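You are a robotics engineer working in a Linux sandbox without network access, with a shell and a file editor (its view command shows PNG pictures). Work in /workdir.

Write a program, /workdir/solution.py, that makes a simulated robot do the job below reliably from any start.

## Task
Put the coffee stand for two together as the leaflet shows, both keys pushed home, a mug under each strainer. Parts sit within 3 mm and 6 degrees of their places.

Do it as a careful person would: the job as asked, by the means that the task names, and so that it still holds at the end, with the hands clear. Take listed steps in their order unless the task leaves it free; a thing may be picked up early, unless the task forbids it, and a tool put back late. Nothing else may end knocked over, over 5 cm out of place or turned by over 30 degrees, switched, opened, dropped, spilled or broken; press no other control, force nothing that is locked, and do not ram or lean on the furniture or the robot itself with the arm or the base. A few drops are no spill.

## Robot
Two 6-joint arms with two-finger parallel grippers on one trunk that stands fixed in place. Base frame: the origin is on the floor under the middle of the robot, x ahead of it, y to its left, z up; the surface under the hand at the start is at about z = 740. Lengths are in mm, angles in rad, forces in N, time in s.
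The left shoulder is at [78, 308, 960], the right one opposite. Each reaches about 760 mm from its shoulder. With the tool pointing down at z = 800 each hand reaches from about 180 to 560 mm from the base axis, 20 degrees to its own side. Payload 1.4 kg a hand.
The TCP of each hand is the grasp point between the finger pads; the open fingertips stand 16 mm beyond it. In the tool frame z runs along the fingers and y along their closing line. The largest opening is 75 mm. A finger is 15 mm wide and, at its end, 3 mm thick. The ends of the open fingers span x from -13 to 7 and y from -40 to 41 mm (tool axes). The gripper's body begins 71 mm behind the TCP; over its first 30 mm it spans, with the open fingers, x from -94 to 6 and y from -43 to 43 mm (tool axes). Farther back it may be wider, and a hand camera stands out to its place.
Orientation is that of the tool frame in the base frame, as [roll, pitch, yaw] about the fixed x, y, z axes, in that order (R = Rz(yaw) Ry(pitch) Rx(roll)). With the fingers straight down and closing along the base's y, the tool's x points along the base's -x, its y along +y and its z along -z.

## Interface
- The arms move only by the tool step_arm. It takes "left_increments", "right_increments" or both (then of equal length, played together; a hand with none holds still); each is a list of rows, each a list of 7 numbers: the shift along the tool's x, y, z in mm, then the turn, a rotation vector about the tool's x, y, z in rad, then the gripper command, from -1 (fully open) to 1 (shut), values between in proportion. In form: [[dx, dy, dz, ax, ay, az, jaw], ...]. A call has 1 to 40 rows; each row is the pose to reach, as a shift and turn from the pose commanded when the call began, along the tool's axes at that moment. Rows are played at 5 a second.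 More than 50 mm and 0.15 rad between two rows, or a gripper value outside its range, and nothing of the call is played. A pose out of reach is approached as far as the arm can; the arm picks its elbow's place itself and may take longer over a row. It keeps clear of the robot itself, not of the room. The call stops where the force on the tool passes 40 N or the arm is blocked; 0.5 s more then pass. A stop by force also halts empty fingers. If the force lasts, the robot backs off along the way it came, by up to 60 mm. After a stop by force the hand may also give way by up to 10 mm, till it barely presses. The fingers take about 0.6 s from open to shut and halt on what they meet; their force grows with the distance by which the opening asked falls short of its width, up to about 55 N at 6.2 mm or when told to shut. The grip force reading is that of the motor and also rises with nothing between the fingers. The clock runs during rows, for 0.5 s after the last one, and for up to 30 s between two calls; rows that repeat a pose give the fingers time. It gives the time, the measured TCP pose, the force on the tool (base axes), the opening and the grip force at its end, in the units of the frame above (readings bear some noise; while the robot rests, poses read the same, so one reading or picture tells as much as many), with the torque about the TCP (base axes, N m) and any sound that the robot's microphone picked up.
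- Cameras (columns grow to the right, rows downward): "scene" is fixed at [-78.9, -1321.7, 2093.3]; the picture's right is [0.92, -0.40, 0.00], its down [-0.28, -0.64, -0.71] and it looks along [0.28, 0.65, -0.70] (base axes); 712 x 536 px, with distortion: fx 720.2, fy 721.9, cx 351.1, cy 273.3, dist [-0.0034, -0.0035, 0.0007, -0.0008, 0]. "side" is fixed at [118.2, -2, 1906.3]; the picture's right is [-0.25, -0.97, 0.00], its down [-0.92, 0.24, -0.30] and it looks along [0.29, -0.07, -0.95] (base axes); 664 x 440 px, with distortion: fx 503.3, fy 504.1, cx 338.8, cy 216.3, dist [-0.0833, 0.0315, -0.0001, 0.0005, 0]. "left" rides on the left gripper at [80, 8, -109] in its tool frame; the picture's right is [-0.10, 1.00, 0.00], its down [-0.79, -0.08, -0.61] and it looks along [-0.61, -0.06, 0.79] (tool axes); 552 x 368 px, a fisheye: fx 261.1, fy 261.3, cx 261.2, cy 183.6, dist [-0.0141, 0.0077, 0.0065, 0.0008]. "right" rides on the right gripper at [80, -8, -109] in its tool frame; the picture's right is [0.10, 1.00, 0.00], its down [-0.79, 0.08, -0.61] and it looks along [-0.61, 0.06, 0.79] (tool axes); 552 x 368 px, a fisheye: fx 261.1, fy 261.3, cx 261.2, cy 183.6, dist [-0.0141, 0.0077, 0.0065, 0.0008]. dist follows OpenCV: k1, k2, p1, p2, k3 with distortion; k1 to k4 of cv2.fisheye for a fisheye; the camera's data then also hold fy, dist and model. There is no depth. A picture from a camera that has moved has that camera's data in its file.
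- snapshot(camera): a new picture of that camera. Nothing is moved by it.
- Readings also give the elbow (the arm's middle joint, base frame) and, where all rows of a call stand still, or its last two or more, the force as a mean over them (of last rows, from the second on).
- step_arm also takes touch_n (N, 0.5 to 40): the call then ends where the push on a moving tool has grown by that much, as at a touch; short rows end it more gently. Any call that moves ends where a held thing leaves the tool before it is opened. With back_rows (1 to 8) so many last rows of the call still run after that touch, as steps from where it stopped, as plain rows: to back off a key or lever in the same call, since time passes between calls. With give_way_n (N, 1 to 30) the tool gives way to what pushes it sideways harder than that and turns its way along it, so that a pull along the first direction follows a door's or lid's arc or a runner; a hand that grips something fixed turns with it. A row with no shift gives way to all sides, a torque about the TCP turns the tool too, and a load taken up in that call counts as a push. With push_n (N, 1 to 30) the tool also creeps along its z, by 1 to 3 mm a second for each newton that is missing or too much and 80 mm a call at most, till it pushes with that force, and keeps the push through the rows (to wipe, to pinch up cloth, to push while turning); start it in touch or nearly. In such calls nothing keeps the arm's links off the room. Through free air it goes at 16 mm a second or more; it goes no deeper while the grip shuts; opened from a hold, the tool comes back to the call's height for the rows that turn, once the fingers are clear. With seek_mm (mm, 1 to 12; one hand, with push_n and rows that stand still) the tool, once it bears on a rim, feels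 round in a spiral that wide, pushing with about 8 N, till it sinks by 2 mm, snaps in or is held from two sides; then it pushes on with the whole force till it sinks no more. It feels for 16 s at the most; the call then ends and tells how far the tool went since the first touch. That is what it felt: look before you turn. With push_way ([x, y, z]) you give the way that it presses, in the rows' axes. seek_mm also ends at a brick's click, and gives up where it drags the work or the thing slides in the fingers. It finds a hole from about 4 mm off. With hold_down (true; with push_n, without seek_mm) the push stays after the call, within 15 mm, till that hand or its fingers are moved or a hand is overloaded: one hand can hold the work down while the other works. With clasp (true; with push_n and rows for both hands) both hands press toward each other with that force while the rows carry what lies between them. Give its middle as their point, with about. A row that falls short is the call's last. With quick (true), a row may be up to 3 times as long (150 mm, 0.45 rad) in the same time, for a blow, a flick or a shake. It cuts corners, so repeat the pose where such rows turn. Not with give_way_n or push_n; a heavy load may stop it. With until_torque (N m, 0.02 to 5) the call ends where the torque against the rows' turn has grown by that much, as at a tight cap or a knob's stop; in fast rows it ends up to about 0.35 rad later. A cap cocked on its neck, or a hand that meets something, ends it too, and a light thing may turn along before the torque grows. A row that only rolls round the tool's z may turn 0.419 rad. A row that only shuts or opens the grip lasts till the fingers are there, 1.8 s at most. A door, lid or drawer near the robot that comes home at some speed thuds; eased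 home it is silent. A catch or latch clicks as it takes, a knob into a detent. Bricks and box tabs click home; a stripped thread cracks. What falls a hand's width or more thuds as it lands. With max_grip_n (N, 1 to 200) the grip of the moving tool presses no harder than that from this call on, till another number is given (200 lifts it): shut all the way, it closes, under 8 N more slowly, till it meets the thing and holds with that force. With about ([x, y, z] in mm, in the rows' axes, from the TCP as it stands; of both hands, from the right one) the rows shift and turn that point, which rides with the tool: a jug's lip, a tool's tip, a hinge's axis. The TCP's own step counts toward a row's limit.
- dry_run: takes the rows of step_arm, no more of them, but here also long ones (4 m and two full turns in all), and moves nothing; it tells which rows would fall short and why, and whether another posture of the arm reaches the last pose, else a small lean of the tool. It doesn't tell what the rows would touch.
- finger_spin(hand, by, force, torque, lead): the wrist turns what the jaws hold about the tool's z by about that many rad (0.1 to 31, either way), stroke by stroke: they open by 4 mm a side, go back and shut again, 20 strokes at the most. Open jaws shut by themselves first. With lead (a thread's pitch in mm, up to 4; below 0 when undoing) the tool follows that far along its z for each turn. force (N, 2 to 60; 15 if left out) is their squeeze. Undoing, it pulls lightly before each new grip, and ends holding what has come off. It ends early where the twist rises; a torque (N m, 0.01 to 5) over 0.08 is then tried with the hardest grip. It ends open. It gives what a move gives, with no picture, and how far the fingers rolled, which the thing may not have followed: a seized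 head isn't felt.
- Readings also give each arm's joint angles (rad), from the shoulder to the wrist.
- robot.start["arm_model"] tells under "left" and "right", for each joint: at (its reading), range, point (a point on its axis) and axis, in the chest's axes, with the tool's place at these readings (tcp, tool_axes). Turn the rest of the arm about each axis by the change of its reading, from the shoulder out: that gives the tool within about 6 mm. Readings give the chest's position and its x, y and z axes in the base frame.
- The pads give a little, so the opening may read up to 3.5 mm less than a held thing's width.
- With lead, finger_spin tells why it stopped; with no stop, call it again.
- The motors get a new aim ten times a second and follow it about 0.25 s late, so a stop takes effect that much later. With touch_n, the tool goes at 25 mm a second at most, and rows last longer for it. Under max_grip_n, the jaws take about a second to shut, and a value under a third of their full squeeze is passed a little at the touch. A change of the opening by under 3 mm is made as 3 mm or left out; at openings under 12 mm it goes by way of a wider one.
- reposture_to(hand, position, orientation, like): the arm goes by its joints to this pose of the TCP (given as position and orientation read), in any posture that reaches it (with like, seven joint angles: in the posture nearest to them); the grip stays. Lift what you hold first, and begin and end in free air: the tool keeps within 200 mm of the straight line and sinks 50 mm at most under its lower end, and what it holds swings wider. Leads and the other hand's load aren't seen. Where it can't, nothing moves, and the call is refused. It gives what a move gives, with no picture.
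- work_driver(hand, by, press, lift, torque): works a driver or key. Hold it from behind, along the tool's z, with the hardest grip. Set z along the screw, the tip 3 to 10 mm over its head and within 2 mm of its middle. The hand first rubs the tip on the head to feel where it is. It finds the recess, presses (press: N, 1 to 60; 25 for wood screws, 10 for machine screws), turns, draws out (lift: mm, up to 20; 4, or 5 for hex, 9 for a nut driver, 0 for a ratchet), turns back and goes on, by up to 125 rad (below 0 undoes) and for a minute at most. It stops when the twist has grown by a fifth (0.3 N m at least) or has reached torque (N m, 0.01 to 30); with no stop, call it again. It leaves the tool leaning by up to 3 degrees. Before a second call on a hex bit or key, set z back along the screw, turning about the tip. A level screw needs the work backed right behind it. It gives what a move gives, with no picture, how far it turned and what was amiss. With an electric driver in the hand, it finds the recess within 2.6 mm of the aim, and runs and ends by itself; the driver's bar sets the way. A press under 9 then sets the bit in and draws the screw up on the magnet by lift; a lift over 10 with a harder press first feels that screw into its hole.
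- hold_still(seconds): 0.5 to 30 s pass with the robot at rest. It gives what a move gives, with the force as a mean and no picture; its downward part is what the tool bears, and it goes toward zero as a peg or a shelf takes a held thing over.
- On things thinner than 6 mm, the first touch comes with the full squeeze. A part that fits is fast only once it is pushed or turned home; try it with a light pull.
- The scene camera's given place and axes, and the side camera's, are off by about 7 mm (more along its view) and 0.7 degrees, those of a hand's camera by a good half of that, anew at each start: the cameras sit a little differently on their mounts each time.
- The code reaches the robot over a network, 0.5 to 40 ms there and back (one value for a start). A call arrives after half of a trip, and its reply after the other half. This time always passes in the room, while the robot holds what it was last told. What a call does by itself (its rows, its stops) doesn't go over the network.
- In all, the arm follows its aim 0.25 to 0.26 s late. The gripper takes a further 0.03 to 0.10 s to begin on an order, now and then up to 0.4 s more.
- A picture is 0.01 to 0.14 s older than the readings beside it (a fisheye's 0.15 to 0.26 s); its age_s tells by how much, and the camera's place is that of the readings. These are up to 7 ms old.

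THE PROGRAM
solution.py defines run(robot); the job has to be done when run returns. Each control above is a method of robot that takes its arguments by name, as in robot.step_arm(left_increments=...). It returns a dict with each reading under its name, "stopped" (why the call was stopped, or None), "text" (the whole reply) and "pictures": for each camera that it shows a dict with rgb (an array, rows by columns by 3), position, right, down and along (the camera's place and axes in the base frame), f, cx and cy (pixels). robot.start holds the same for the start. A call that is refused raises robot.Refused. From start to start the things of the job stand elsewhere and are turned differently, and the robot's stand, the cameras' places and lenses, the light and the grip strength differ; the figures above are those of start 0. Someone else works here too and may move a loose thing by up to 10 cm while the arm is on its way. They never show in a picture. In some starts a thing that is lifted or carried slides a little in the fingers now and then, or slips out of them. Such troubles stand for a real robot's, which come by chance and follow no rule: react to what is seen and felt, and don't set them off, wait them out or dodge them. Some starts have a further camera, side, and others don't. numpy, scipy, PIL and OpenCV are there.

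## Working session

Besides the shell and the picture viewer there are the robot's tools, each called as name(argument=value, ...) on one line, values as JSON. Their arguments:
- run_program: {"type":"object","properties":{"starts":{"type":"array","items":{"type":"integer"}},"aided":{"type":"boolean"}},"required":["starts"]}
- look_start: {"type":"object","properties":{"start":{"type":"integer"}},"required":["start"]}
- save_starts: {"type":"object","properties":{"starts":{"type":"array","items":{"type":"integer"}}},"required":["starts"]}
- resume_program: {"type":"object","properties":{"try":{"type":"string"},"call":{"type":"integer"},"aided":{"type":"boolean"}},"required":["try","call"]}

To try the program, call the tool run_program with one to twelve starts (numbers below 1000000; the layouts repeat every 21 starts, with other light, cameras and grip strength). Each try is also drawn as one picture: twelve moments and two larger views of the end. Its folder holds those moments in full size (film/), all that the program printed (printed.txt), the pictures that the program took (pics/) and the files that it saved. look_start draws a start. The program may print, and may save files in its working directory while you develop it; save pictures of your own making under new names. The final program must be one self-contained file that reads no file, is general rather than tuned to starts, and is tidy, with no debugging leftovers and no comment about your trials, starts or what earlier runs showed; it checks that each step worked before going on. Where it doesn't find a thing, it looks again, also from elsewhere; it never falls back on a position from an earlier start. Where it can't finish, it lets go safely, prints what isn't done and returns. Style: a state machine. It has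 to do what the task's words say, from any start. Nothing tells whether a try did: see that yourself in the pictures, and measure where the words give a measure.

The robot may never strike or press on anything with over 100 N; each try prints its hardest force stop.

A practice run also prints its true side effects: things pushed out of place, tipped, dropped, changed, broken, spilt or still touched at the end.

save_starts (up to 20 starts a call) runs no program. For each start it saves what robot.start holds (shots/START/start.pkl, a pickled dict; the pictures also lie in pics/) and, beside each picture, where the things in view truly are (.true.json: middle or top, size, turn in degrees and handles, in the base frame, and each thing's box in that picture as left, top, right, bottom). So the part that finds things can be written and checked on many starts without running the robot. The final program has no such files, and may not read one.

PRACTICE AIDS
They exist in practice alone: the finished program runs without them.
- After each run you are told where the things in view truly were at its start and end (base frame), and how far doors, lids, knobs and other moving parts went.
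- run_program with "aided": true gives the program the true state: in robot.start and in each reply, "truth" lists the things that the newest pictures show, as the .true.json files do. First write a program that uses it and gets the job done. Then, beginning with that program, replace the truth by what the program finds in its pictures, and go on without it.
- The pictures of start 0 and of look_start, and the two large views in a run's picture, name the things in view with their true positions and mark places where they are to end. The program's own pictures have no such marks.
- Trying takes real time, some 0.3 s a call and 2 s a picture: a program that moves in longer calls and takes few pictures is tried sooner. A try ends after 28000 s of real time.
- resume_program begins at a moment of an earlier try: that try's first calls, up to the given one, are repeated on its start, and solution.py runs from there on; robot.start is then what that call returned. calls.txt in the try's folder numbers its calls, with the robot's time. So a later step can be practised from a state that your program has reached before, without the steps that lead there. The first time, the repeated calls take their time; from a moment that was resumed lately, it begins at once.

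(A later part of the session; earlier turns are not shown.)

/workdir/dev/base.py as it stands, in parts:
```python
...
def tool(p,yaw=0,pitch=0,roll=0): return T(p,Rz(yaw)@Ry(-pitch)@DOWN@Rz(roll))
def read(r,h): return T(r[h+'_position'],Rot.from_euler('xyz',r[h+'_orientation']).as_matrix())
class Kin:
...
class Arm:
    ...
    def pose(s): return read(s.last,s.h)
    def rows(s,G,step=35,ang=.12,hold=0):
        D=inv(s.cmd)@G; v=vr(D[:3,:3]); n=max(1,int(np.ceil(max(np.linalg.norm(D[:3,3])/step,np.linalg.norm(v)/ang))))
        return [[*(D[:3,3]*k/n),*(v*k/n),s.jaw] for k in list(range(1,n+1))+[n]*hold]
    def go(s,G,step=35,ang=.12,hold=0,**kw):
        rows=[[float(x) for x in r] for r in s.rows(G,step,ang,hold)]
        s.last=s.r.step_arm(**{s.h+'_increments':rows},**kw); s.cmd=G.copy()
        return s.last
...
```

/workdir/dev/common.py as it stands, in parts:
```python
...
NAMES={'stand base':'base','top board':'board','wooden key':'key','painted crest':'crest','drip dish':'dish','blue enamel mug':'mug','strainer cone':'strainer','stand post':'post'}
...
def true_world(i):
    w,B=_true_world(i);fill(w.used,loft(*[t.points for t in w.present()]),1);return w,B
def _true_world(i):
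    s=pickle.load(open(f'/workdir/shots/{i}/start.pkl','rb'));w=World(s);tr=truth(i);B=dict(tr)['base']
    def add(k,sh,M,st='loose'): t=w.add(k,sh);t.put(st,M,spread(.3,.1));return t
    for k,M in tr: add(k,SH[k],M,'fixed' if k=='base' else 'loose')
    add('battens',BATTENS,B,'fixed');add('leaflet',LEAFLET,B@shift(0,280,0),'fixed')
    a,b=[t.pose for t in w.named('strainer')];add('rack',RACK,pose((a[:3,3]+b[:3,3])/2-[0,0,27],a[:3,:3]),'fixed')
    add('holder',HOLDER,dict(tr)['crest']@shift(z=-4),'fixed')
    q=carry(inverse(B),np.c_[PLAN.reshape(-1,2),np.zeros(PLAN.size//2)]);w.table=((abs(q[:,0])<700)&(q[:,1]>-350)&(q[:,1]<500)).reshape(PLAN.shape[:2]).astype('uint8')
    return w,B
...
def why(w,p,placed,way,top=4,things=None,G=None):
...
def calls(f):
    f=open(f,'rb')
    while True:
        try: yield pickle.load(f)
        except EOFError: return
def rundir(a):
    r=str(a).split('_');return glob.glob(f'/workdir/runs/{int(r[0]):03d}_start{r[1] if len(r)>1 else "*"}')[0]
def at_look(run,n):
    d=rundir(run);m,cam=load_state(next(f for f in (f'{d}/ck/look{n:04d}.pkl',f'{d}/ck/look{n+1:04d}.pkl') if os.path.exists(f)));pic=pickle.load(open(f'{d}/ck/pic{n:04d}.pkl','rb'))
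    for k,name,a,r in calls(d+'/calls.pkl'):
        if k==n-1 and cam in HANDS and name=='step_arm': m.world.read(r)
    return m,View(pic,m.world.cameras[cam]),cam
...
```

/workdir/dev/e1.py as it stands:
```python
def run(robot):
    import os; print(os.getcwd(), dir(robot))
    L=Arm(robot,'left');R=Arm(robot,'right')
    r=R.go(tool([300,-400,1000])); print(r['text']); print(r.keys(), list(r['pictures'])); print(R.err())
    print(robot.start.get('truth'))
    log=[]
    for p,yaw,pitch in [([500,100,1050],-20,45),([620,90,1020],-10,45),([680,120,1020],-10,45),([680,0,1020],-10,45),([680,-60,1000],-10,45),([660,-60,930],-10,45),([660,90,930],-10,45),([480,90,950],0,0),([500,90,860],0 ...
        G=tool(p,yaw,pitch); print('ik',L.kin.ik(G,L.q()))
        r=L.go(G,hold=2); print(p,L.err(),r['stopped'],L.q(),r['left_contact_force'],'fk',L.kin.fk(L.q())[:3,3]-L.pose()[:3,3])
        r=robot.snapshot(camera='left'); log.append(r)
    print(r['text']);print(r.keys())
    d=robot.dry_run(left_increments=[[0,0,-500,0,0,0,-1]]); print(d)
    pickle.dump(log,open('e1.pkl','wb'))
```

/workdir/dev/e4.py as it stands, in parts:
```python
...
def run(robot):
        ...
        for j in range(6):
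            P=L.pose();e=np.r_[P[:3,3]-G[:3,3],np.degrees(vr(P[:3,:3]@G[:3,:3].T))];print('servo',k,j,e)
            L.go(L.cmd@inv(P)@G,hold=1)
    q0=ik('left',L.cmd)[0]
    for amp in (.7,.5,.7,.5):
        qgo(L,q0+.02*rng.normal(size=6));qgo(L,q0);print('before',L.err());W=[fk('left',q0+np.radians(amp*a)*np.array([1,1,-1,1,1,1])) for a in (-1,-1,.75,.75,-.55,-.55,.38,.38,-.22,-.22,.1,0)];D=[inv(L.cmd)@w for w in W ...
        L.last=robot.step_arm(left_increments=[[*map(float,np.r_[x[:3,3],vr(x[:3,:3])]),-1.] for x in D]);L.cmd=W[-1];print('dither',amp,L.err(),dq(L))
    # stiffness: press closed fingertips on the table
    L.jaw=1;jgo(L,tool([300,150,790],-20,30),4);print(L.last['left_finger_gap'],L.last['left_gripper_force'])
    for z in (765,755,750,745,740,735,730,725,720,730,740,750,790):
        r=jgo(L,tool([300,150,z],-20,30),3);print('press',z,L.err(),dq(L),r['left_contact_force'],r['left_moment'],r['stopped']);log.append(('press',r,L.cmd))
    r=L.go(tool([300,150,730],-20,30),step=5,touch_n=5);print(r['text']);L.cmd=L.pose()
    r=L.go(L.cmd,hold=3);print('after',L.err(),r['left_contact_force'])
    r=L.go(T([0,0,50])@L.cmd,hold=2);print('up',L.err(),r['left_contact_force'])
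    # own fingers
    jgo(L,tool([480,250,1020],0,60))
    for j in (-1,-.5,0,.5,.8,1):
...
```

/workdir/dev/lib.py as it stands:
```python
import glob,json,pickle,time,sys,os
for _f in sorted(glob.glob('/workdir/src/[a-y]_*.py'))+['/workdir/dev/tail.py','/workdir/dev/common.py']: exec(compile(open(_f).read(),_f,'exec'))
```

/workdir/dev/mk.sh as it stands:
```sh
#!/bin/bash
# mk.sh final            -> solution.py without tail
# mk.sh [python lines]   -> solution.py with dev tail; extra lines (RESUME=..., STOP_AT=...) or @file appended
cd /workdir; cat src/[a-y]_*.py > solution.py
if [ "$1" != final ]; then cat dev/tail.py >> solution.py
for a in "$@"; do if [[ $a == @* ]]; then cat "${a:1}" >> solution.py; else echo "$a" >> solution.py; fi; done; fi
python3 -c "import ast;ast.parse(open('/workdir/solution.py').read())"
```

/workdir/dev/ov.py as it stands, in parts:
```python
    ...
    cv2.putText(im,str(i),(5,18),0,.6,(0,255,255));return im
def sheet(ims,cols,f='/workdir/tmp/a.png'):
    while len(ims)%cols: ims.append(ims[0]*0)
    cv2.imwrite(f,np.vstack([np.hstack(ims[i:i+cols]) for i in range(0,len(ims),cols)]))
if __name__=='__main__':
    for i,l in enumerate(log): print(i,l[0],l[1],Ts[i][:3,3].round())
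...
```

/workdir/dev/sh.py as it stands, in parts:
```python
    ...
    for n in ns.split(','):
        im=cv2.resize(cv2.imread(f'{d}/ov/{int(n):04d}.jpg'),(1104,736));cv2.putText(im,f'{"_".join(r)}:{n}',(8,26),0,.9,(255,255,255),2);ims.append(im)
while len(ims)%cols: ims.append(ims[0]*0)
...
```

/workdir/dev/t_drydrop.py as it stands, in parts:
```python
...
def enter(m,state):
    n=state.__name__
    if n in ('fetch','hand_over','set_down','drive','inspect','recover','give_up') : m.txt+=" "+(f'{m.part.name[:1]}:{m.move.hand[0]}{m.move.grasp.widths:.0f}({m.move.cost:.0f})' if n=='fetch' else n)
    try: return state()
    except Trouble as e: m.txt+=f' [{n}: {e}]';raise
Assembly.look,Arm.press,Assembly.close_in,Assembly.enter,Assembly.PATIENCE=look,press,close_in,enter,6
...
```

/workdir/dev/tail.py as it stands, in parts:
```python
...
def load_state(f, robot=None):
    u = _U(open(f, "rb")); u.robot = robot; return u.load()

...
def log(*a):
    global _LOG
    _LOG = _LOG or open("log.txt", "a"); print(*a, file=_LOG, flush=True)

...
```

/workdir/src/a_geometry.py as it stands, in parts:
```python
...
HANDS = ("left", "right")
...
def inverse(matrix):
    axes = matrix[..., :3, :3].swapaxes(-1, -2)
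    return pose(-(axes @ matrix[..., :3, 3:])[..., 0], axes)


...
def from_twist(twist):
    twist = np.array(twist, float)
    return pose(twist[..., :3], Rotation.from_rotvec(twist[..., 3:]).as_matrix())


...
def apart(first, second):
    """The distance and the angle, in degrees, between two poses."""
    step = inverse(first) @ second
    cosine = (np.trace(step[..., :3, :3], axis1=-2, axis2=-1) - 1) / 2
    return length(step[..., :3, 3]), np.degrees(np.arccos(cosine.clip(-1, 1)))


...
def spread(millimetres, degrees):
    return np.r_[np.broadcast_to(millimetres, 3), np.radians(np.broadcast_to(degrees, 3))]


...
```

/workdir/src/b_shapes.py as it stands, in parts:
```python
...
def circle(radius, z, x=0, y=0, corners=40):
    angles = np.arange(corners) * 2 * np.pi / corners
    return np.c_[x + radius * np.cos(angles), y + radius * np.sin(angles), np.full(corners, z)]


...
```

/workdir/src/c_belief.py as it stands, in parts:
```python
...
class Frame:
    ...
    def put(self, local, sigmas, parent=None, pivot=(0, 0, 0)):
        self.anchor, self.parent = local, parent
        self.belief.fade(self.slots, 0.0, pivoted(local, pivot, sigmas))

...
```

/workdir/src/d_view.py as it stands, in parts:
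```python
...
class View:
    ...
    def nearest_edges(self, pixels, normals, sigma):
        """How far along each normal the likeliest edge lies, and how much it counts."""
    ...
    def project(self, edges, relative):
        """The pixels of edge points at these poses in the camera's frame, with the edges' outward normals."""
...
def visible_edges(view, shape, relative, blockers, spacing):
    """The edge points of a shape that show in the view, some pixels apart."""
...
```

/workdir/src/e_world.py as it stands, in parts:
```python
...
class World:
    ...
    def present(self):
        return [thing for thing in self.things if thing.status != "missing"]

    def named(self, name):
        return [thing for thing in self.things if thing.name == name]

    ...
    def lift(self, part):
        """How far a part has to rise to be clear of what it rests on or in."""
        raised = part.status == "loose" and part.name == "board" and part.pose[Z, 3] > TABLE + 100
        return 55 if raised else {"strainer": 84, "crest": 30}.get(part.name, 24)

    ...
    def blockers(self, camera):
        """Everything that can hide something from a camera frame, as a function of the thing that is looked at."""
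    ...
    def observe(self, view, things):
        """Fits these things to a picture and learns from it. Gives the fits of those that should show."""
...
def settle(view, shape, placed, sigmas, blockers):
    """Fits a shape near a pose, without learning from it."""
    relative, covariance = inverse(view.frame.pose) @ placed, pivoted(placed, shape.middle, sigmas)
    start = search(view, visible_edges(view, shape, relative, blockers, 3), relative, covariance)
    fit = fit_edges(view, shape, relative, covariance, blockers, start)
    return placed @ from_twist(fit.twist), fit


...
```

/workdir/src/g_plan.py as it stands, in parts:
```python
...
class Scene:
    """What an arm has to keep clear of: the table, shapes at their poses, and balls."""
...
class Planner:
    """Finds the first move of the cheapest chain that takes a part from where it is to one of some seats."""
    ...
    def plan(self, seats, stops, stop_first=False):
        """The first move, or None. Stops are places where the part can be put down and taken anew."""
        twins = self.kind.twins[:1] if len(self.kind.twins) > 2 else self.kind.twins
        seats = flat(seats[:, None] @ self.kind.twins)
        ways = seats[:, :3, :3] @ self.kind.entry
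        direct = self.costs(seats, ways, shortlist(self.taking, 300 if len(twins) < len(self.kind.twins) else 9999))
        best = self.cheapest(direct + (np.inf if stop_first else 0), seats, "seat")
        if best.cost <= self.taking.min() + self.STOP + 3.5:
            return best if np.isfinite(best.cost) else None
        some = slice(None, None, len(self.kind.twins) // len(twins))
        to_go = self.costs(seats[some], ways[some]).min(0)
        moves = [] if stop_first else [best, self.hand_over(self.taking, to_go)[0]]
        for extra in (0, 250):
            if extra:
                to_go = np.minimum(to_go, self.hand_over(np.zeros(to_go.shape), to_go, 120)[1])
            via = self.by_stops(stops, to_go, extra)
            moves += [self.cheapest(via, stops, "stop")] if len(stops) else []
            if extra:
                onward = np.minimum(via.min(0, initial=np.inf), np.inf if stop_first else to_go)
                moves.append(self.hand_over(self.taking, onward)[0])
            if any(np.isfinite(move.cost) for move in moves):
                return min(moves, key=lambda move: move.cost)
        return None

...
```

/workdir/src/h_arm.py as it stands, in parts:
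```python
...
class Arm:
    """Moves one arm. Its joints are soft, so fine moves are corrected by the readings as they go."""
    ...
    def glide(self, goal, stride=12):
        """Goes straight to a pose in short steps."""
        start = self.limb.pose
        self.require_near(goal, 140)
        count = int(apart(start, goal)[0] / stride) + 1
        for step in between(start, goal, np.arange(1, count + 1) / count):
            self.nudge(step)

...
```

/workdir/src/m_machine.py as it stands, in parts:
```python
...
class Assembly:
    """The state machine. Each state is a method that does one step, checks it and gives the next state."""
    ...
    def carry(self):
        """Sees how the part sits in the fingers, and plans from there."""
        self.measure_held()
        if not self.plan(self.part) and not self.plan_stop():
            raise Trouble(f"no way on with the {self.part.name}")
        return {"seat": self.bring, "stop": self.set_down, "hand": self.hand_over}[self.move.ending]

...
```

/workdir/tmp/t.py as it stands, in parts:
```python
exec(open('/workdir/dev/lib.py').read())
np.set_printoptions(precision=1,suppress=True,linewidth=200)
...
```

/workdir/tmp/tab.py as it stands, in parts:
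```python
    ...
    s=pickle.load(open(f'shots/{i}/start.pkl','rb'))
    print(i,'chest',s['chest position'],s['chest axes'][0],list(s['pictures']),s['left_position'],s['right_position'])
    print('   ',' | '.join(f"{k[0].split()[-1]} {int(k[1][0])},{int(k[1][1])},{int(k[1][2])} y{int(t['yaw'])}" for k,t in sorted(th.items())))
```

```bash
cd /workdir && cp src/*.py src_bak10/ && cat > dev/ed.py <<'E'
import glob
def _f(k): return glob.glob(f'/workdir/src/{k}_*.py')[0]
def sub(k,old,new):
    s=open(_f(k)).read();assert s.count(old)==1,(k,s.count(old),old[:80]);open(_f(k),'w').write(s.replace(old,new))
def cut(k,a,b,new):
    s=open(_f(k)).read();assert s.count(a)==1,(k,s.count(a),a);i=s.index(a);j=s.index(b,i+1);open(_f(k),'w').write(s[:i]+new+s[j:])
E
cat > dev/sm.py <<'E'
# sm.py run [starts] : one line of states per start
import sys,glob,re
run=int(sys.argv[1]);AB=dict(survey='',locate='L',choose='',fetch='f',carry='',set_down='D',hand_over='H',bring='b',line_up='',insert='i',feed='e',release='r',drive='V',check='',recover='',inspect='INSPECT',reopen='o',give_up='GIVEUP')
for d in sorted(glob.glob(f'/workdir/runs/{run:03d}_*'),key=lambda d:int(d.split('start')[1])):
    s=d.split('start')[1]
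    if sys.argv[2:] and s not in sys.argv[2:]: continue
    out=s+':';new=True
    for l in open(d+'/log.txt'):
        m=re.match(r'STATE #(\d+) t=\S+ real=\S+ (\w+) ?(\w*)',l)
        if m:
            if m[2]=='fetch' and new: out+=f' {m[3][:3]}{m[1]}';new=False
            out+=AB.get(m[2],m[2])
            if m[2] in('check','recover'): new=True
        elif l.startswith('TROUBLE'): out+='<'+''.join(w[:4].capitalize() for w in l.split()[1:] if w not in('the','its','in','to','a','into','with'))+'>'
        elif 'heard:' in l: out+='*'+l.split('heard:')[1].split()[0].strip(',')+'*'
        elif l.startswith('END'): out+=' '+l.strip()
        elif re.match(r'\w+Error',l): out+=' '+l.strip()[:60]
    print(out)
E
cat > dev/lg.sh <<'E'
#!/bin/bash
# lg.sh run_start from to [all]
d=$(ls -d /workdir/runs/$(printf %03d ${1%_*})_start${1#*_}); awk -v a=$2 -v b=$3 -v all=$4 '{ if (match($0,/#[0-9]+/)) n=substr($0,RSTART+1,RLENGTH-1)+0; if (n>=a && n<=b && (all || $0 !~ /^  #/)) print }' $d/log.txt | grep -v "^!! None | [a-z]* joints allow a turn about the tool's z of: \[[-0-9., ]*\]$" | sed -E 's/ +/ /g; s/\[ /[/g; s/ \]/]/g; s/ base \[[-0-9., ]*\] [-0-9.]*$//' | cut -c1-${W:-200}
E
chmod +x dev/lg.sh
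cat > dev/zoom.py <<'E'
# zoom.py cols size run:n[,n][:part] ... -> tmp/a.png ; refits with the current code
exec(open('/workdir/dev/lib.py').read())
cols,S=int(sys.argv[1]),int(sys.argv[2]);ims=[]
for a in sys.argv[3:]:
    r,ns,*nm=a.split(':')
    for n in ns.split(','):
        m,v,cam=at_look(r,int(n));w=m.world
        fits=w.observe(v,[t for t in w.present() if t.shape.clear])
        p=max([t for t in fits if t.name==nm[0]],key=lambda t:fits[t].points) if nm else m.part
        C=inverse(v.frame.pose);e=visible_edges(v,p.shape,C@p.pose,w.blockers(v.frame)(p),3);u,nr,_=v.project(e,C@p.pose)
        off,fd=v.nearest_edges(u,nr,1.0)
        c=(u.max(0)+u.min(0))/2;h=np.ptp(u,axis=0).max()/2+12;k=S/(2*h)
        M=np.array([[k,0,S/2-k*c[0]],[0,k,S/2-k*c[1]]])
        im=cv2.warpAffine(np.ascontiguousarray((255*(v.rgb/np.percentile(v.rgb,98)).clip(0,1)**.6).astype('uint8')[...,::-1]),M,(S,S),flags=cv2.INTER_CUBIC)
        if not os.environ.get('RAW'):
          for x,f in zip(u,fd): cv2.circle(im,tuple(np.round((M@np.r_[x,1])*16).astype(int)),16,(0,255,0) if f>.45 else (255,0,255),-1,cv2.LINE_AA,4)
        cv2.putText(im,f'{r}:{n} q{fits[p].quality:.2f}' if p in fits else 'nofit',(4,16),0,.55,(0,255,255),1);ims.append(im)
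sheet(ims,cols)
E
cat > dev/ovs.py <<'E'
# ovs.py run_start cols width n n ... -> tmp/a.png from the saved overlays
import sys,glob,cv2,numpy as np
r=sys.argv[1].split('_');d=f'/workdir/runs/{int(r[0]):03d}_start{r[1]}';c,w=int(sys.argv[2]),int(sys.argv[3]);ims=[]
for n in sys.argv[4:]:
    im=cv2.resize(cv2.imread(f'{d}/ov/{int(n):04d}.jpg'),(w,w*2//3),interpolation=cv2.INTER_AREA);cv2.putText(im,n,(4,18),0,.6,(0,0,255),2);ims.append(im)
while len(ims)%c: ims.append(ims[0]*0)
cv2.imwrite('/workdir/tmp/a.png',np.vstack([np.hstack(ims[i:i+c]) for i in range(0,len(ims),c)]))
E
cat > dev/t_track.py <<'E'
# t_track.py part run_start from to : true places (world) of a kind of part whenever they change
exec(open('/workdir/dev/lib.py').read())
name,r,a,b=sys.argv[1],sys.argv[2],int(sys.argv[3]),int(sys.argv[4]);last=set();out=''
for k,nm,arg,rep in calls(rundir(r)+'/calls.pkl'):
    tr=rep.get('truth');tr=tr if isinstance(tr,list) else (tr or {}).get('things',[])
    now={"(%.0f,%.0f,%.0f y%.0f t%.0f)"%(*t['centre'],t['yaw'],t['tilt']) for t in tr if NAMES.get(t['name'])==name}
    if a<=k<=b and now-last: out+=f' #{k}'+''.join(sorted(now-last))
    last=now or last
print(out[:int(os.environ.get('W',1500))])
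E
cat > dev/t_whyck.py <<'E'
exec(open('/workdir/dev/lib.py').read())
np.set_printoptions(precision=2,suppress=True,linewidth=200)
r,n,name=sys.argv[1:4]
f=[f for f in sorted(glob.glob(rundir(r)+'/ck/[0-9]*.pkl')) if int(os.path.basename(f)[:4])<=int(n)][-1];print(f)
m,st=load_state(f);w=m.world
for p in w.named(name):
    if p.status=='loose':
        print(' at',p.pose[:3,3].round(),'yaw',np.degrees(np.arctan2(p.pose[1,0],p.pose[0,0])).round(),'lift',w.lift(p));why(w,p,p.pose,(0,0,w.lift(p)),4)
        for lee in (0,1):
            sc=Scene([t for t in w.present() if t is not p]);sc.leeway=lee;pl=Planner(w,p,sc);print('  leeway',lee,'feasible',np.isfinite(pl.taking).sum(1),pl.taking.min())
E
cat > dev/t_dry.py <<'E'
# t_dry.py [starts] : the state machine on an exact fake robot, looks stubbed; FROM=name starts at that step
exec(open('/workdir/dev/lib.py').read())
from types import SimpleNamespace as NS
Assembly.enter,Assembly.plan=_enter,_plan
class Fake:
    class Refused(Exception): pass
    def __init__(s,start): s.start=start;s.r={k:v for k,v in start.items() if k!='pictures'};s.n=0;s.width={h:0 for h in HANDS}
    def step_arm(s,**k):
        h='left' if 'left_increments' in k else 'right';rows=np.array(k[h+'_increments']);s.n+=1
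        P=from_twist(np.r_[np.zeros((1,6)),rows[:,:6]]);d,a=apart(P[:-1],P[1:]);assert len(rows)<=40 and d.max()<50 and a.max()<8.6,(len(rows),d.max(),a.max())
        T=pose(s.r[h+'_position'],Rotation.from_euler('xyz',s.r[h+'_orientation']).as_matrix())@P[-1]
        s.r[h+'_position']=T[:3,3];s.r[h+'_orientation']=Rotation.from_matrix(T[:3,:3]).as_euler('xyz')
        s.r[h+'_finger_gap']=max((1-rows[-1,6])*37.5,s.width[h]);return dict(s.r,stopped=None,text='')
def look(m,camera,fingers=False):
    m.robot.looks+=1;return NS(fits={t:NS(quality=.8) for t in m.world.present()},frame=m.world.cameras[camera],fisheye=camera in HANDS)
def press(a,goal,way,point,*x,**k): a.glide(goal);a.settle(goal,.1);return 0
_ci=Assembly.close_in
def close_in(m,hand,grasp,target): m.robot.width[hand]=0;_ci(m,hand,grasp,target);m.robot.width[hand]=29 if m.part.status=='fitted' else grasp.widths-.5
def enter(m,state):
    n=state.__name__
    if n in ('fetch','hand_over','set_down','drive','inspect','recover','give_up') : m.txt+=' '+(f'{m.part.name}:{m.move.hand[0]}{m.move.grasp.widths:.0f}({m.move.cost:.0f})' if n=='fetch' else n)
    try: return state()
    except Trouble as e: m.txt+=f' [{n}: {e}]';raise
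    except Exception: m.txt+='\n'+traceback.format_exc()[-500:];raise
Assembly.look,Arm.press,Assembly.close_in,Assembly.enter,Assembly.PATIENCE=look,press,close_in,enter,6
import io,contextlib
def dry(i,prepare=None):
    t0=time.time();s=pickle.load(open(f'/workdir/shots/{i}/start.pkl','rb'));r=Fake(s);r.looks=0;m=Assembly(r);w,B=true_world(i);m.txt=''
    m.world=w;m.base=w.named('base')[0];m.arms={h:Arm(r,w,h) for h in HANDS}
    for t in w.things: t.confirmed=True
    for seat in m.seats if os.environ.get('FROM') else ():
        if seat.kind.name==os.environ['FROM']: break
        seat.part=next(t for t in w.named(seat.kind.name) if t.status=='loose');seat.part.put('fitted',seat.local,spread(.3,.1),m.base.frame)
    if prepare: prepare(m)
    o=io.StringIO()
    with contextlib.redirect_stdout(o): m.run(m.choose)
    print(i,f'{time.time()-t0:.0f}s {r.n}c {r.looks}l',m.txt,'|',[l for l in o.getvalue().splitlines() if not l.startswith('Trouble')] or '',flush=True)
if __name__=='__main__' and sys.argv[0].endswith('t_dry.py'):
    for i in (map(int,sys.argv[1:]) if sys.argv[1:] else range(20)): dry(i)
E
export OMP_NUM_THREADS=1; FROM=crest python3 dev/t_dry.py 2; dev/mk.sh "limit(6000,16)"
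```

```text
2 12s 224c 55l  inspect crest:l8(4) strainer:r14(7) set_down strainer:r14(2) strainer:r14(6) set_down strainer:r14(2) inspect | 
```

run_program(starts=[50,51,54,58,59,60,61,62,63,64,65,66], aided=true)

```text
start 50: the program ran to its end; ended at 308 s after 177 calls; force stops 0; side effects: none; picture: runs/024_start50/film.png
truly, at the start (base frame, mm): stand post middle [447.0, -25.0, 749.0], turned -180.0 degrees; wooden key middle [293.0, 59.0, 750.0], turned -128.0 degrees; drip dish middle [271.0, -410.0, 748.0], turned -4.0 degrees; blue enamel mug middle [275.0, -290.0, 771.0], turned -5.0 degrees; strainer cone middle [412.0, -699.0, 812.0], turned 0.0 degrees; stand post middle [463.0, 50.0, 749.0], turned 177.0 degrees; wooden key middle [332.0, 180.0, 750.0], turned 109.0 degrees; drip dish middle [605.0, -554.0, 748.0], turned 92.0 degrees; blue enamel mug middle [314.0, -556.0, 771.0], turned -49.0 degrees; strainer cone middle [508.0, -699.0, 812.0], turned 0.0 degrees; top board middle [600.0, -250.0, 759.0], turned -90.0 degrees; painted crest middle [530.0, 130.0, 776.0], turned 0.0 degrees; stand base middle [445.0, -250.0, 756.0], turned -90.0 degrees
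truly, at the end (base frame, mm): stand post middle [447.0, -25.0, 749.0], turned -180.0 degrees; wooden key middle [293.0, 59.0, 750.0], turned -128.0 degrees; drip dish middle [271.0, -410.0, 748.0], turned -4.0 degrees; blue enamel mug middle [275.0, -290.0, 771.0], turned -5.0 degrees; strainer cone middle [412.0, -699.0, 812.0], turned 0.0 degrees; stand post middle [463.0, 50.0, 749.0], turned 177.0 degrees; wooden key middle [332.0, 180.0, 750.0], turned 109.0 degrees; drip dish middle [605.0, -554.0, 748.0], turned 92.0 degrees; blue enamel mug middle [314.0, -556.0, 771.0], turned -49.0 degrees; strainer cone middle [508.0, -699.0, 812.0], turned 0.0 degrees; top board middle [600.0, -250.0, 759.0], turned -90.0 degrees; painted crest middle [530.0, 130.0, 776.0], turned 0.0 degrees; stand base middle [445.0, -250.0, 756.0], turned -90.0 degrees
Not found: post
Not done: dish, dish, mug, mug, post, post, board, key, key, crest, strainer, strainer

start 51: the program ran to its end; ended at 1488 s after 1239 calls; force stops 0; side effects: none; picture: runs/024_start51/film.png
truly, at the start (base frame, mm): stand post middle [437.0, 269.0, 749.0], turned 179.0 degrees; wooden key middle [296.0, 336.0, 750.0], turned 120.0 degrees; drip dish middle [296.0, 35.0, 748.0], turned -34.0 degrees; blue enamel mug middle [662.0, -270.0, 771.0], turned 51.0 degrees; strainer cone middle [412.0, -399.0, 812.0], turned 0.0 degrees; stand post middle [469.0, 360.0, 749.0], turned -179.0 degrees; wooden key middle [390.0, 437.0, 750.0], turned 83.0 degrees; drip dish middle [228.0, -172.0, 748.0], turned -104.0 degrees; blue enamel mug middle [544.0, -229.0, 771.0], turned -83.0 degrees; strainer cone middle [508.0, -399.0, 812.0], turned 0.0 degrees; top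 board middle [616.0, 58.0, 759.0], turned 78.0 degrees; painted crest middle [530.0, 430.0, 776.0], turned 0.0 degrees; stand base middle [445.0, 50.0, 756.0], turned -90.0 degrees
truly, at the end (base frame, mm): stand post middle [445.0, 175.0, 870.0], turned -90.0 degrees; wooden key middle [445.0, -76.0, 972.0], turned 90.0 degrees; drip dish middle [446.0, 107.0, 776.0], turned 145.0 degrees; blue enamel mug middle [434.0, 107.0, 803.0], turned -179.0 degrees; strainer cone middle [421.0, 106.0, 937.0], turned -90.0 degrees; stand post middle [445.0, -75.0, 870.0], turned 90.0 degrees; wooden key middle [445.0, 175.0, 972.0], turned -90.0 degrees; drip dish middle [446.0, -7.0, 776.0], turned 135.0 degrees; blue enamel mug middle [434.0, -5.0, 803.0], turned 180.0 degrees; strainer cone middle [421.0, -6.0, 937.0], turned -90.0 degrees; top board middle [446.0, 49.0, 955.0], turned -90.0 degrees; painted crest middle [488.0, 49.0, 982.0], turned -89.0 degrees

start 54: the program ran to its end; ended at 1691 s after 1459 calls; force stops 0; side effects: none; picture: runs/024_start54/film.png
truly, at the start (base frame, mm): stand post middle [500.0, 224.0, 749.0], turned -179.0 degrees; wooden key middle [279.0, 328.0, 750.0], turned -104.0 degrees; drip dish middle [437.0, -261.0, 748.0], turned -174.0 degrees; blue enamel mug middle [720.0, -273.0, 771.0], turned -55.0 degrees; strainer cone middle [412.0, -449.0, 812.0], turned 0.0 degrees; stand post middle [504.0, 316.0, 749.0], turned 180.0 degrees; wooden key middle [649.0, 254.0, 750.0], turned 96.0 degrees; drip dish middle [289.0, -165.0, 748.0], turned -32.0 degrees; blue enamel mug middle [588.0, -260.0, 771.0], turned 97.0 degrees; strainer cone middle [508.0, -449.0, 812.0], turned 0.0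 degrees; top board middle [600.0, 0.0, 759.0], turned -90.0 degrees; painted crest middle [530.0, 380.0, 776.0], turned 0.0 degrees; stand base middle [445.0, 0.0, 756.0], turned -90.0 degrees
truly, at the end (base frame, mm): stand post middle [445.0, 125.0, 870.0], turned -90.0 degrees; wooden key middle [445.0, 125.0, 972.0], turned -90.0 degrees; blue enamel mug middle [434.0, -58.0, 803.0], turned -179.0 degrees; strainer cone middle [420.0, -55.0, 937.0], turned -88.0 degrees; stand post middle [445.0, -125.0, 870.0], turned -90.0 degrees; wooden key middle [445.0, -126.0, 972.0], turned 90.0 degrees; strainer cone middle [422.0, 56.0, 937.0], turned -90.0 degrees; top board middle [445.0, 0.0, 955.0], turned -90.0 degrees; painted crest middle [488.0, -1.0, 982.0], turned -90.0 degrees
Trouble: the strainer sits badly

start 58: the program ran to its end; ended at 1552 s after 1294 calls; force stops 0; side effects: none; picture: runs/024_start58/film.png
truly, at the start (base frame, mm): stand post middle [501.0, 123.0, 749.0], turned 179.0 degrees; wooden key middle [253.0, -23.0, 750.0], turned 32.0 degrees; drip dish middle [300.0, -378.0, 748.0], turned -12.0 degrees; blue enamel mug middle [416.0, -327.0, 771.0], turned 169.0 degrees; strainer cone middle [412.0, -549.0, 812.0], turned 0.0 degrees; stand post middle [520.0, 207.0, 749.0], turned 180.0 degrees; wooden key middle [665.0, 144.0, 750.0], turned -11.0 degrees; drip dish middle [517.0, -321.0, 748.0], turned -90.0 degrees; blue enamel mug middle [294.0, -248.0, 771.0], turned -163.0 degrees; strainer cone middle [508.0, -549.0, 812.0], turned 0.0 degrees; top board middle [614.0, -320.0, 754.0], turned 88.0 degrees; painted crest middle [530.0, 280.0, 776.0], turned 0.0 degrees; stand base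 middle [445.0, -100.0, 756.0], turned -90.0 degrees
truly, at the end (base frame, mm): stand post middle [445.0, -225.0, 870.0], turned -91.0 degrees; wooden key middle [445.0, 25.0, 972.0], turned -90.0 degrees; drip dish middle [446.0, -156.0, 776.0], turned 15.0 degrees; blue enamel mug middle [434.0, -157.0, 803.0], turned -178.0 degrees; strainer cone middle [422.0, -157.0, 937.0], turned -90.0 degrees; stand post middle [445.0, 25.0, 870.0], turned -90.0 degrees; wooden key middle [445.0, -226.0, 972.0], turned 89.0 degrees; drip dish middle [446.0, -43.0, 776.0], turned -60.0 degrees; blue enamel mug middle [434.0, -43.0, 803.0], turned -179.0 degrees; strainer cone middle [423.0, -44.0, 937.0], turned -90.0 degrees; top board middle [446.0, -101.0, 955.0], turned -90.0 degrees; painted crest middle [488.0, -101.0, 982.0], turned -90.0 degrees
Trouble: the dish has left the fingers
Trouble: the board has left the fingers
Not done: a dish is 4 mm and 0 degrees from its place.
Not done: a dish is 3 mm and 1 degrees from its place.

start 59: the program ran to its end; ended at 1530 s after 1280 calls; force stops 0; side effects: none; picture: runs/024_start59/film.png
truly, at the start (base frame, mm): stand post middle [498.0, -34.0, 749.0], turned 178.0 degrees; wooden key middle [328.0, -104.0, 750.0], turned -171.0 degrees; drip dish middle [428.0, -815.0, 748.0], turned 35.0 degrees; blue enamel mug middle [358.0, -534.0, 771.0], turned 165.0 degrees; strainer cone middle [412.0, -699.0, 812.0], turned 0.0 degrees; stand post middle [470.0, 51.0, 749.0], turned 175.0 degrees; wooden key middle [649.0, 114.0, 750.0], turned 10.0 degrees; drip dish middle [532.0, -552.0, 748.0], turned 26.0 degrees; blue enamel mug middle [236.0, -263.0, 771.0], turned 146.0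 degrees; strainer cone middle [508.0, -699.0, 812.0], turned 0.0 degrees; top board middle [591.0, -246.0, 759.0], turned -90.0 degrees; painted crest middle [530.0, 130.0, 776.0], turned 0.0 degrees; stand base middle [445.0, -250.0, 756.0], turned -90.0 degrees
truly, at the end (base frame, mm): stand post middle [445.0, -375.0, 870.0], turned -91.0 degrees; wooden key middle [446.0, -124.0, 972.0], turned -91.0 degrees; drip dish middle [445.0, -305.0, 776.0], turned 134.0 degrees; blue enamel mug middle [435.0, -194.0, 803.0], turned -179.0 degrees; strainer cone middle [421.0, -305.0, 937.0], turned -91.0 degrees; stand post middle [445.0, -125.0, 870.0], turned -90.0 degrees; wooden key middle [444.0, -375.0, 972.0], turned 88.0 degrees; drip dish middle [446.0, -193.0, 776.0], turned 58.0 degrees; blue enamel mug middle [434.0, -306.0, 803.0], turned -179.0 degrees; strainer cone middle [422.0, -194.0, 937.0], turned -91.0 degrees; top board middle [445.0, -250.0, 955.0], turned -90.0 degrees; painted crest middle [487.0, -249.0, 982.0], turned 89.0 degrees; stand base middle [445.0, -250.0, 756.0], turned -90.0 degrees
Not done: a dish is 3 mm and 1 degrees from its place.

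start 60: the program ran to its end; ended at 1782 s after 1541 calls; force stops 0; side effects: none; picture: runs/024_start60/film.png
truly, at the start (base frame, mm): stand post middle [550.0, 204.0, 749.0], turned 180.0 degrees; wooden key middle [327.0, 148.0, 750.0], turned -128.0 degrees; drip dish middle [313.0, -103.0, 748.0], turned 84.0 degrees; blue enamel mug middle [371.0, -305.0, 771.0], turned -9.0 degrees; strainer cone middle [462.0, -449.0, 812.0], turned 0.0 degrees; stand post middle [550.0, 308.0, 749.0], turned -173.0 degrees; wooden key middle [358.0, 451.0, 750.0], turned -158.0 degrees; drip dish middle [522.0, -229.0, 748.0], turned 24.0 degrees; blue enamel mug middle [650.0, -287.0, 771.0], turned -55.0 degrees; strainer cone middle [558.0, -449.0, 812.0], turned 0.0 degrees; top board middle [653.0, 3.0, 759.0], turned -90.0 degrees; painted crest middle [580.0, 380.0, 776.0], turned 0.0 degrees; stand base middle [495.0, 0.0, 756.0], turned -90.0 degrees
truly, at the end (base frame, mm): stand post middle [495.0, -125.0, 870.0], turned 89.0 degrees; wooden key middle [495.0, 125.0, 972.0], turned -90.0 degrees; drip dish middle [496.0, -57.0, 776.0], turned -111.0 degrees; blue enamel mug middle [485.0, -56.0, 803.0], turned -180.0 degrees; strainer cone middle [473.0, -56.0, 937.0], turned -90.0 degrees; stand post middle [495.0, 125.0, 870.0], turned -90.0 degrees; wooden key middle [495.0, -125.0, 972.0], turned 89.0 degrees; drip dish middle [496.0, 55.0, 776.0], turned 161.0 degrees; blue enamel mug middle [484.0, 55.0, 803.0], turned -180.0 degrees; strainer cone middle [471.0, 58.0, 937.0], turned -90.0 degrees; top board middle [496.0, 0.0, 955.0], turned -90.0 degrees; painted crest middle [538.0, 0.0, 982.0], turned -90.0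 degrees
Trouble: the dish isn't where it was
Trouble: the crest has shifted in the fingers

start 61: the program ran to its end; ended at 1680 s after 1425 calls; force stops 0; side effects: none; picture: runs/024_start61/film.png
truly, at the start (base frame, mm): stand post middle [508.0, 206.0, 749.0], turned -178.0 degrees; wooden key middle [317.0, 249.0, 750.0], turned 17.0 degrees; drip dish middle [653.0, -430.0, 748.0], turned -137.0 degrees; blue enamel mug middle [358.0, -231.0, 771.0], turned -131.0 degrees; strainer cone middle [412.0, -449.0, 812.0], turned 0.0 degrees; stand post middle [555.0, 323.0, 749.0], turned -178.0 degrees; wooden key middle [355.0, 392.0, 750.0], turned 163.0 degrees; drip dish middle [678.0, -230.0, 748.0], turned 119.0 degrees; blue enamel mug middle [484.0, -223.0, 771.0], turned 17.0 degrees; strainer cone middle [508.0, -449.0, 812.0], turned 0.0 degrees; top board middle [600.0, 0.0, 759.0], turned -90.0 degrees; painted crest middle [530.0, 380.0, 776.0], turned 0.0 degrees; stand base middle [445.0, 0.0, 756.0], turned -90.0 degrees
truly, at the end (base frame, mm): stand post middle [445.0, -125.0, 870.0], turned 90.0 degrees; wooden key middle [445.0, 125.0, 972.0], turned -91.0 degrees; drip dish middle [445.0, 56.0, 776.0], turned -77.0 degrees; blue enamel mug middle [433.0, -56.0, 803.0], turned -180.0 degrees; strainer cone middle [421.0, -56.0, 937.0], turned -90.0 degrees; stand post middle [445.0, 125.0, 870.0], turned -90.0 degrees; wooden key middle [445.0, -126.0, 972.0], turned 90.0 degrees; drip dish middle [444.0, -57.0, 776.0], turned 36.0 degrees; blue enamel mug middle [433.0, 57.0, 803.0], turned -180.0 degrees; strainer cone middle [421.0, 56.0, 937.0], turned -90.0 degrees; top board middle [445.0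, 0.0, 955.0], turned -90.0 degrees; painted crest middle [487.0, -1.0, 982.0], turned -89.0 degrees
Trouble: the key isn't where it was

start 62: the program ran to its end; ended at 1637 s after 1381 calls; force stops 0; side effects: none; picture: runs/024_start62/film.png
truly, at the start (base frame, mm): stand post middle [551.0, 112.0, 749.0], turned -174.0 degrees; wooden key middle [588.0, 367.0, 750.0], turned -119.0 degrees; drip dish middle [233.0, -425.0, 748.0], turned 8.0 degrees; blue enamel mug middle [360.0, -368.0, 771.0], turned -70.0 degrees; strainer cone middle [462.0, -549.0, 812.0], turned 0.0 degrees; stand post middle [568.0, 211.0, 749.0], turned 175.0 degrees; wooden key middle [414.0, 235.0, 750.0], turned 78.0 degrees; drip dish middle [342.0, -215.0, 748.0], turned 26.0 degrees; blue enamel mug middle [636.0, -311.0, 771.0], turned -14.0 degrees; strainer cone middle [558.0, -549.0, 812.0], turned 0.0 degrees; top board middle [650.0, -100.0, 759.0], turned -90.0 degrees; painted crest middle [580.0, 280.0, 776.0], turned 0.0 degrees; stand base middle [495.0, -100.0, 756.0], turned -90.0 degrees
truly, at the end (base frame, mm): stand post middle [495.0, -225.0, 870.0], turned 90.0 degrees; wooden key middle [496.0, -225.0, 972.0], turned 90.0 degrees; drip dish middle [495.0, -156.0, 776.0], turned 66.0 degrees; blue enamel mug middle [484.0, -156.0, 803.0], turned 178.0 degrees; strainer cone middle [471.0, -155.0, 937.0], turned -90.0 degrees; stand post middle [495.0, 25.0, 870.0], turned 90.0 degrees; wooden key middle [496.0, 26.0, 972.0], turned -90.0 degrees; drip dish middle [494.0, -43.0, 776.0], turned -168.0 degrees; blue enamel mug middle [484.0, -44.0, 804.0], turned 178.0 degrees; strainer cone middle [471.0, -42.0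, 937.0], turned -90.0 degrees; top board middle [495.0, -100.0, 955.0], turned -90.0 degrees; painted crest middle [537.0, -100.0, 982.0], turned -88.0 degrees

start 63: the program ran to its end; ended at 1679 s after 1405 calls; force stops 0; side effects: none; picture: runs/024_start63/film.png
truly, at the start (base frame, mm): stand post middle [569.0, 175.0, 749.0], turned -179.0 degrees; wooden key middle [573.0, 452.0, 750.0], turned -133.0 degrees; drip dish middle [584.0, -582.0, 748.0], turned 156.0 degrees; blue enamel mug middle [433.0, -279.0, 771.0], turned 69.0 degrees; strainer cone middle [462.0, -499.0, 812.0], turned 0.0 degrees; stand post middle [580.0, 269.0, 749.0], turned 175.0 degrees; wooden key middle [410.0, 190.0, 750.0], turned 72.0 degrees; drip dish middle [322.0, 13.0, 748.0], turned -67.0 degrees; blue enamel mug middle [653.0, -272.0, 771.0], turned -68.0 degrees; strainer cone middle [558.0, -499.0, 812.0], turned 0.0 degrees; top board middle [650.0, -50.0, 759.0], turned -90.0 degrees; painted crest middle [580.0, 330.0, 776.0], turned 0.0 degrees; stand base middle [495.0, -50.0, 756.0], turned -90.0 degrees
truly, at the end (base frame, mm): stand post middle [495.0, -175.0, 870.0], turned 90.0 degrees; wooden key middle [495.0, -176.0, 972.0], turned 90.0 degrees; drip dish middle [495.0, 7.0, 776.0], turned 96.0 degrees; blue enamel mug middle [483.0, -106.0, 803.0], turned -178.0 degrees; strainer cone middle [471.0, -105.0, 937.0], turned -90.0 degrees; stand post middle [495.0, 75.0, 870.0], turned -90.0 degrees; wooden key middle [496.0, 75.0, 972.0], turned -90.0 degrees; drip dish middle [496.0, -107.0, 776.0], turned -98.0 degrees; blue enamel mug middle [484.0, 4.0, 803.0], turned -179.0 degrees; strainer cone middle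 [470.0, 6.0, 937.0], turned -90.0 degrees; top board middle [496.0, -50.0, 955.0], turned -90.0 degrees; painted crest middle [538.0, -50.0, 982.0], turned -88.0 degrees
Trouble: the crest has shifted in the fingers

start 64: the program ran to its end; ended at 1594 s after 1322 calls; force stops 0; side effects: none; picture: runs/024_start64/film.png
truly, at the start (base frame, mm): stand post middle [520.0, 262.0, 749.0], turned -179.0 degrees; wooden key middle [488.0, 537.0, 750.0], turned 64.0 degrees; drip dish middle [325.0, -220.0, 748.0], turned 137.0 degrees; blue enamel mug middle [644.0, -220.0, 771.0], turned -150.0 degrees; strainer cone middle [412.0, -399.0, 812.0], turned 0.0 degrees; stand post middle [542.0, 348.0, 749.0], turned -172.0 degrees; wooden key middle [283.0, 318.0, 750.0], turned -36.0 degrees; drip dish middle [484.0, -170.0, 748.0], turned -81.0 degrees; blue enamel mug middle [516.0, -258.0, 771.0], turned 4.0 degrees; strainer cone middle [508.0, -399.0, 812.0], turned 0.0 degrees; top board middle [623.0, 55.0, 759.0], turned 93.0 degrees; painted crest middle [530.0, 430.0, 776.0], turned 0.0 degrees; stand base middle [445.0, 50.0, 756.0], turned -90.0 degrees
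truly, at the end (base frame, mm): stand post middle [445.0, -75.0, 870.0], turned 90.0 degrees; wooden key middle [445.0, -75.0, 972.0], turned 90.0 degrees; drip dish middle [445.0, -6.0, 776.0], turned 15.0 degrees; blue enamel mug middle [435.0, 107.0, 803.0], turned -179.0 degrees; strainer cone middle [422.0, 106.0, 937.0], turned -90.0 degrees; stand post middle [445.0, 175.0, 870.0], turned 90.0 degrees; wooden key middle [445.0, 175.0, 972.0], turned -90.0 degrees; drip dish middle [446.0, 107.0, 776.0], turned -32.0 degrees; blue enamel mug middle [435.0, -6.0, 803.0], turned 180.0 degrees; strainer cone middle [421.0, -5.0, 937.0], turned -88.0 degrees; top board middle [446.0, 49.0, 955.0], turned -90.0 degrees; painted crest middle [488.0, 49.0, 982.0], turned -89.0 degrees

start 65: the program ran to its end; ended at 1599 s after 1324 calls; force stops 0; side effects: none; picture: runs/024_start65/film.png
truly, at the start (base frame, mm): stand post middle [436.0, 216.0, 749.0], turned -178.0 degrees; wooden key middle [454.0, 353.0, 750.0], turned -141.0 degrees; drip dish middle [325.0, -103.0, 748.0], turned 62.0 degrees; blue enamel mug middle [333.0, -265.0, 771.0], turned -178.0 degrees; strainer cone middle [462.0, -449.0, 812.0], turned 0.0 degrees; stand post middle [613.0, 305.0, 749.0], turned 173.0 degrees; wooden key middle [562.0, 443.0, 750.0], turned 16.0 degrees; drip dish middle [534.0, -300.0, 748.0], turned -22.0 degrees; blue enamel mug middle [324.0, -392.0, 771.0], turned -151.0 degrees; strainer cone middle [558.0, -449.0, 812.0], turned 0.0 degrees; top board middle [650.0, 0.0, 759.0], turned -90.0 degrees; painted crest middle [580.0, 380.0, 776.0], turned 0.0 degrees; stand base middle [495.0, 0.0, 756.0], turned -90.0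 degrees
truly, at the end (base frame, mm): stand post middle [495.0, 125.0, 870.0], turned -90.0 degrees; wooden key middle [495.0, 125.0, 972.0], turned -90.0 degrees; drip dish middle [496.0, -57.0, 776.0], turned -104.0 degrees; blue enamel mug middle [484.0, 57.0, 803.0], turned -179.0 degrees; strainer cone middle [470.0, -55.0, 937.0], turned -88.0 degrees; stand post middle [495.0, -125.0, 870.0], turned 90.0 degrees; wooden key middle [495.0, -126.0, 972.0], turned 90.0 degrees; drip dish middle [496.0, 57.0, 776.0], turned 22.0 degrees; blue enamel mug middle [485.0, -56.0, 803.0], turned 179.0 degrees; strainer cone middle [471.0, 57.0, 937.0], turned -90.0 degrees; top board middle [495.0, -1.0, 955.0], turned -90.0 degrees; painted crest middle [538.0, -1.0, 982.0], turned -90.0 degrees
Trouble: the mug isn't where it was

start 66: the program ran to its end; ended at 1686 s after 1431 calls; force stops 0; side effects: none; picture: runs/024_start66/film.png
truly, at the start (base frame, mm): stand post middle [557.0, 112.0, 749.0], turned 177.0 degrees; wooden key middle [385.0, 314.0, 750.0], turned 119.0 degrees; drip dish middle [701.0, -475.0, 748.0], turned -107.0 degrees; blue enamel mug middle [318.0, -225.0, 771.0], turned 85.0 degrees; strainer cone middle [462.0, -549.0, 812.0], turned 0.0 degrees; stand post middle [554.0, 192.0, 749.0], turned -178.0 degrees; wooden key middle [559.0, 373.0, 750.0], turned 67.0 degrees; drip dish middle [555.0, -390.0, 748.0], turned -44.0 degrees; blue enamel mug middle [701.0, -319.0, 771.0], turned 160.0 degrees; strainer cone middle [558.0, -549.0, 812.0], turned 0.0 degrees; top board middle [650.0, -100.0, 759.0], turned -90.0 degrees; painted crest middle [580.0, 280.0, 776.0], turned 0.0 degrees
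truly, at the end (base frame, mm): stand post middle [495.0, -225.0, 870.0], turned -90.0 degrees; wooden key middle [495.0, 25.0, 972.0], turned -90.0 degrees; drip dish middle [496.0, -44.0, 776.0], turned -100.0 degrees; blue enamel mug middle [484.0, -45.0, 803.0], turned -180.0 degrees; strainer cone middle [472.0, -156.0, 937.0], turned -90.0 degrees; stand post middle [495.0, 25.0, 870.0], turned -90.0 degrees; wooden key middle [495.0, -225.0, 972.0], turned 90.0 degrees; drip dish middle [495.0, -156.0, 776.0], turned -13.0 degrees; blue enamel mug middle [485.0, -156.0, 803.0], turned 180.0 degrees; strainer cone middle [472.0, -44.0, 937.0], turned -90.0 degrees; top board middle [496.0, -100.0, 955.0], turned -90.0 degrees; painted crest middle [538.0, -100.0, 982.0], turned -89.0 degrees
Trouble: the post has left the fingers
```

```bash
cd /workdir; ls dev; export OMP_NUM_THREADS=1; python3 dev/sm.py 24; du -sh runs
```

```text
base.py
cal1.py
cal2.py
cal3.py
common.py
e1.py
e2.py
e3.py
e4.py
ed.py
edge0.py
lg.sh
lib.py
mk.sh
ov.py
ovs.py
sh.py
sm.py
t_col.py
t_det.py
t_dry.py
t_finger.py
t_plan.py
t_replay.py
t_tab.py
t_track.py
t_why.py
t_whyck.py
tail.py
zoom.py
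50:LGIVEUP END real=434
51:L dis42fbir dis96fbir mug151fbir mug225fbir pos296fbir pos372fDfbiir boa524fHbir key630fbierV key726fbierVINSPECTooo cre849fbir str916fDfbiir str1079fDfbirINSPECToo END real=2002
54:L dis41fbir dis100fbir mug161fbiir mug262fDfbiir pos412fbir pos492fbir boa559fbir key636fbierV key730fDfbierVINSPECTooo cre894fbir str954fDfbir str1093fDfbiirINSPECTooo<StraSitsBadl>L str1300fbiiirINSPECToo END real=2342
58:L dis43fb<DishHasLeftFing>L dis69fbir dis120fbir mug175fbir mug239fbir pos306fbir pos377fDfbir boa499fH<BoarHasLeftFing>L boa528fHbir key636fDfbierV key767fDfbierVINSPECTooo cre931fbir str1001fDfbir str1133fDfbirINSPECToo END real=2099
59:L dis46fbir dis103fbir mug167fbir mug234fbir pos309fbir pos379fHbir boa483fbir key557fbierV key662fDfbierVINSPECTooo cre865fHbir str983fDfbir str1113fDfbirINSPECToo END real=2070
60:L dis40fbir dis96fDf<DishIsn'WherItWas>L dis156fbir mug218fbir mug286fDfbir boa400fHDfDfbir pos595fDfbir boa718fbir key789fbierV key874fDfbierVINSPECTooo cre1051fDfb<CresHasShifFing>D cre1152fbir str1216fDfbir str1350fDfbiirINSPECToo END real=2367
61:L dis42fDfbir dis149fDfbir mug249fbiir mug350fbir pos422fDfbir pos545fDfbir boa662fbir key742fbierV key831fDf<KeyIsn'WherItWas>L key894fbierVINSPECTooo cre1027fbir str1099fDfbir str1237fDfbiirINSPECToo END real=2251
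62:L dis41fbir dis92fbir mug150fbir mug219fbir boa301fDfDfbir pos469fDfbir boa598fbir key677fbierV key777fDfbierVINSPECTooo cre954fHbir str1056fDfbiir str1215fDfbirINSPECToo END real=2197
63:L dis46fbir dis102fbir mug167fbir mug235fDfbir boa357fDfDfbir pos516fDfbir boa642fbir key715fbierV key802fDfbierVINSPECTooo cre975fb<CresHasShifFing>D cre1033fbir str1102fDfbir str1231fDfbiirINSPECToo END real=2237
64:L dis45fbir dis99fbir mug156fbir mug232fbir pos310fDfbir pos434fDfbir boa560fHbir key671fbierV key771fDfbierVINSPECTooo cre950fbir str1018fDfbir str1164fDfbirINSPECToo END real=2165
65:L dis39fbir dis99fbir mug163f<MugIsn'WherItWas>L mug173fbir mug248fbir boa314fDfbir pos435fDfbir boa558fbir key634fbierV key744fDfbierVINSPECTooo cre925fbir str996fDfbir str1135fDfbiirINSPECToo END real=2157
66:L dis39fbir dis103fbir mug165fbir mug239fbiir boa346fDf<PostHasLeftFing>L pos419fDfbir pos535fHbiiir boa694fbir key769fbierV key861fDfbierVINSPECTooo cre1044fHbir str1140fDfbir str1275fDfbirINSPECToo END real=2243
6.0G	runs
```

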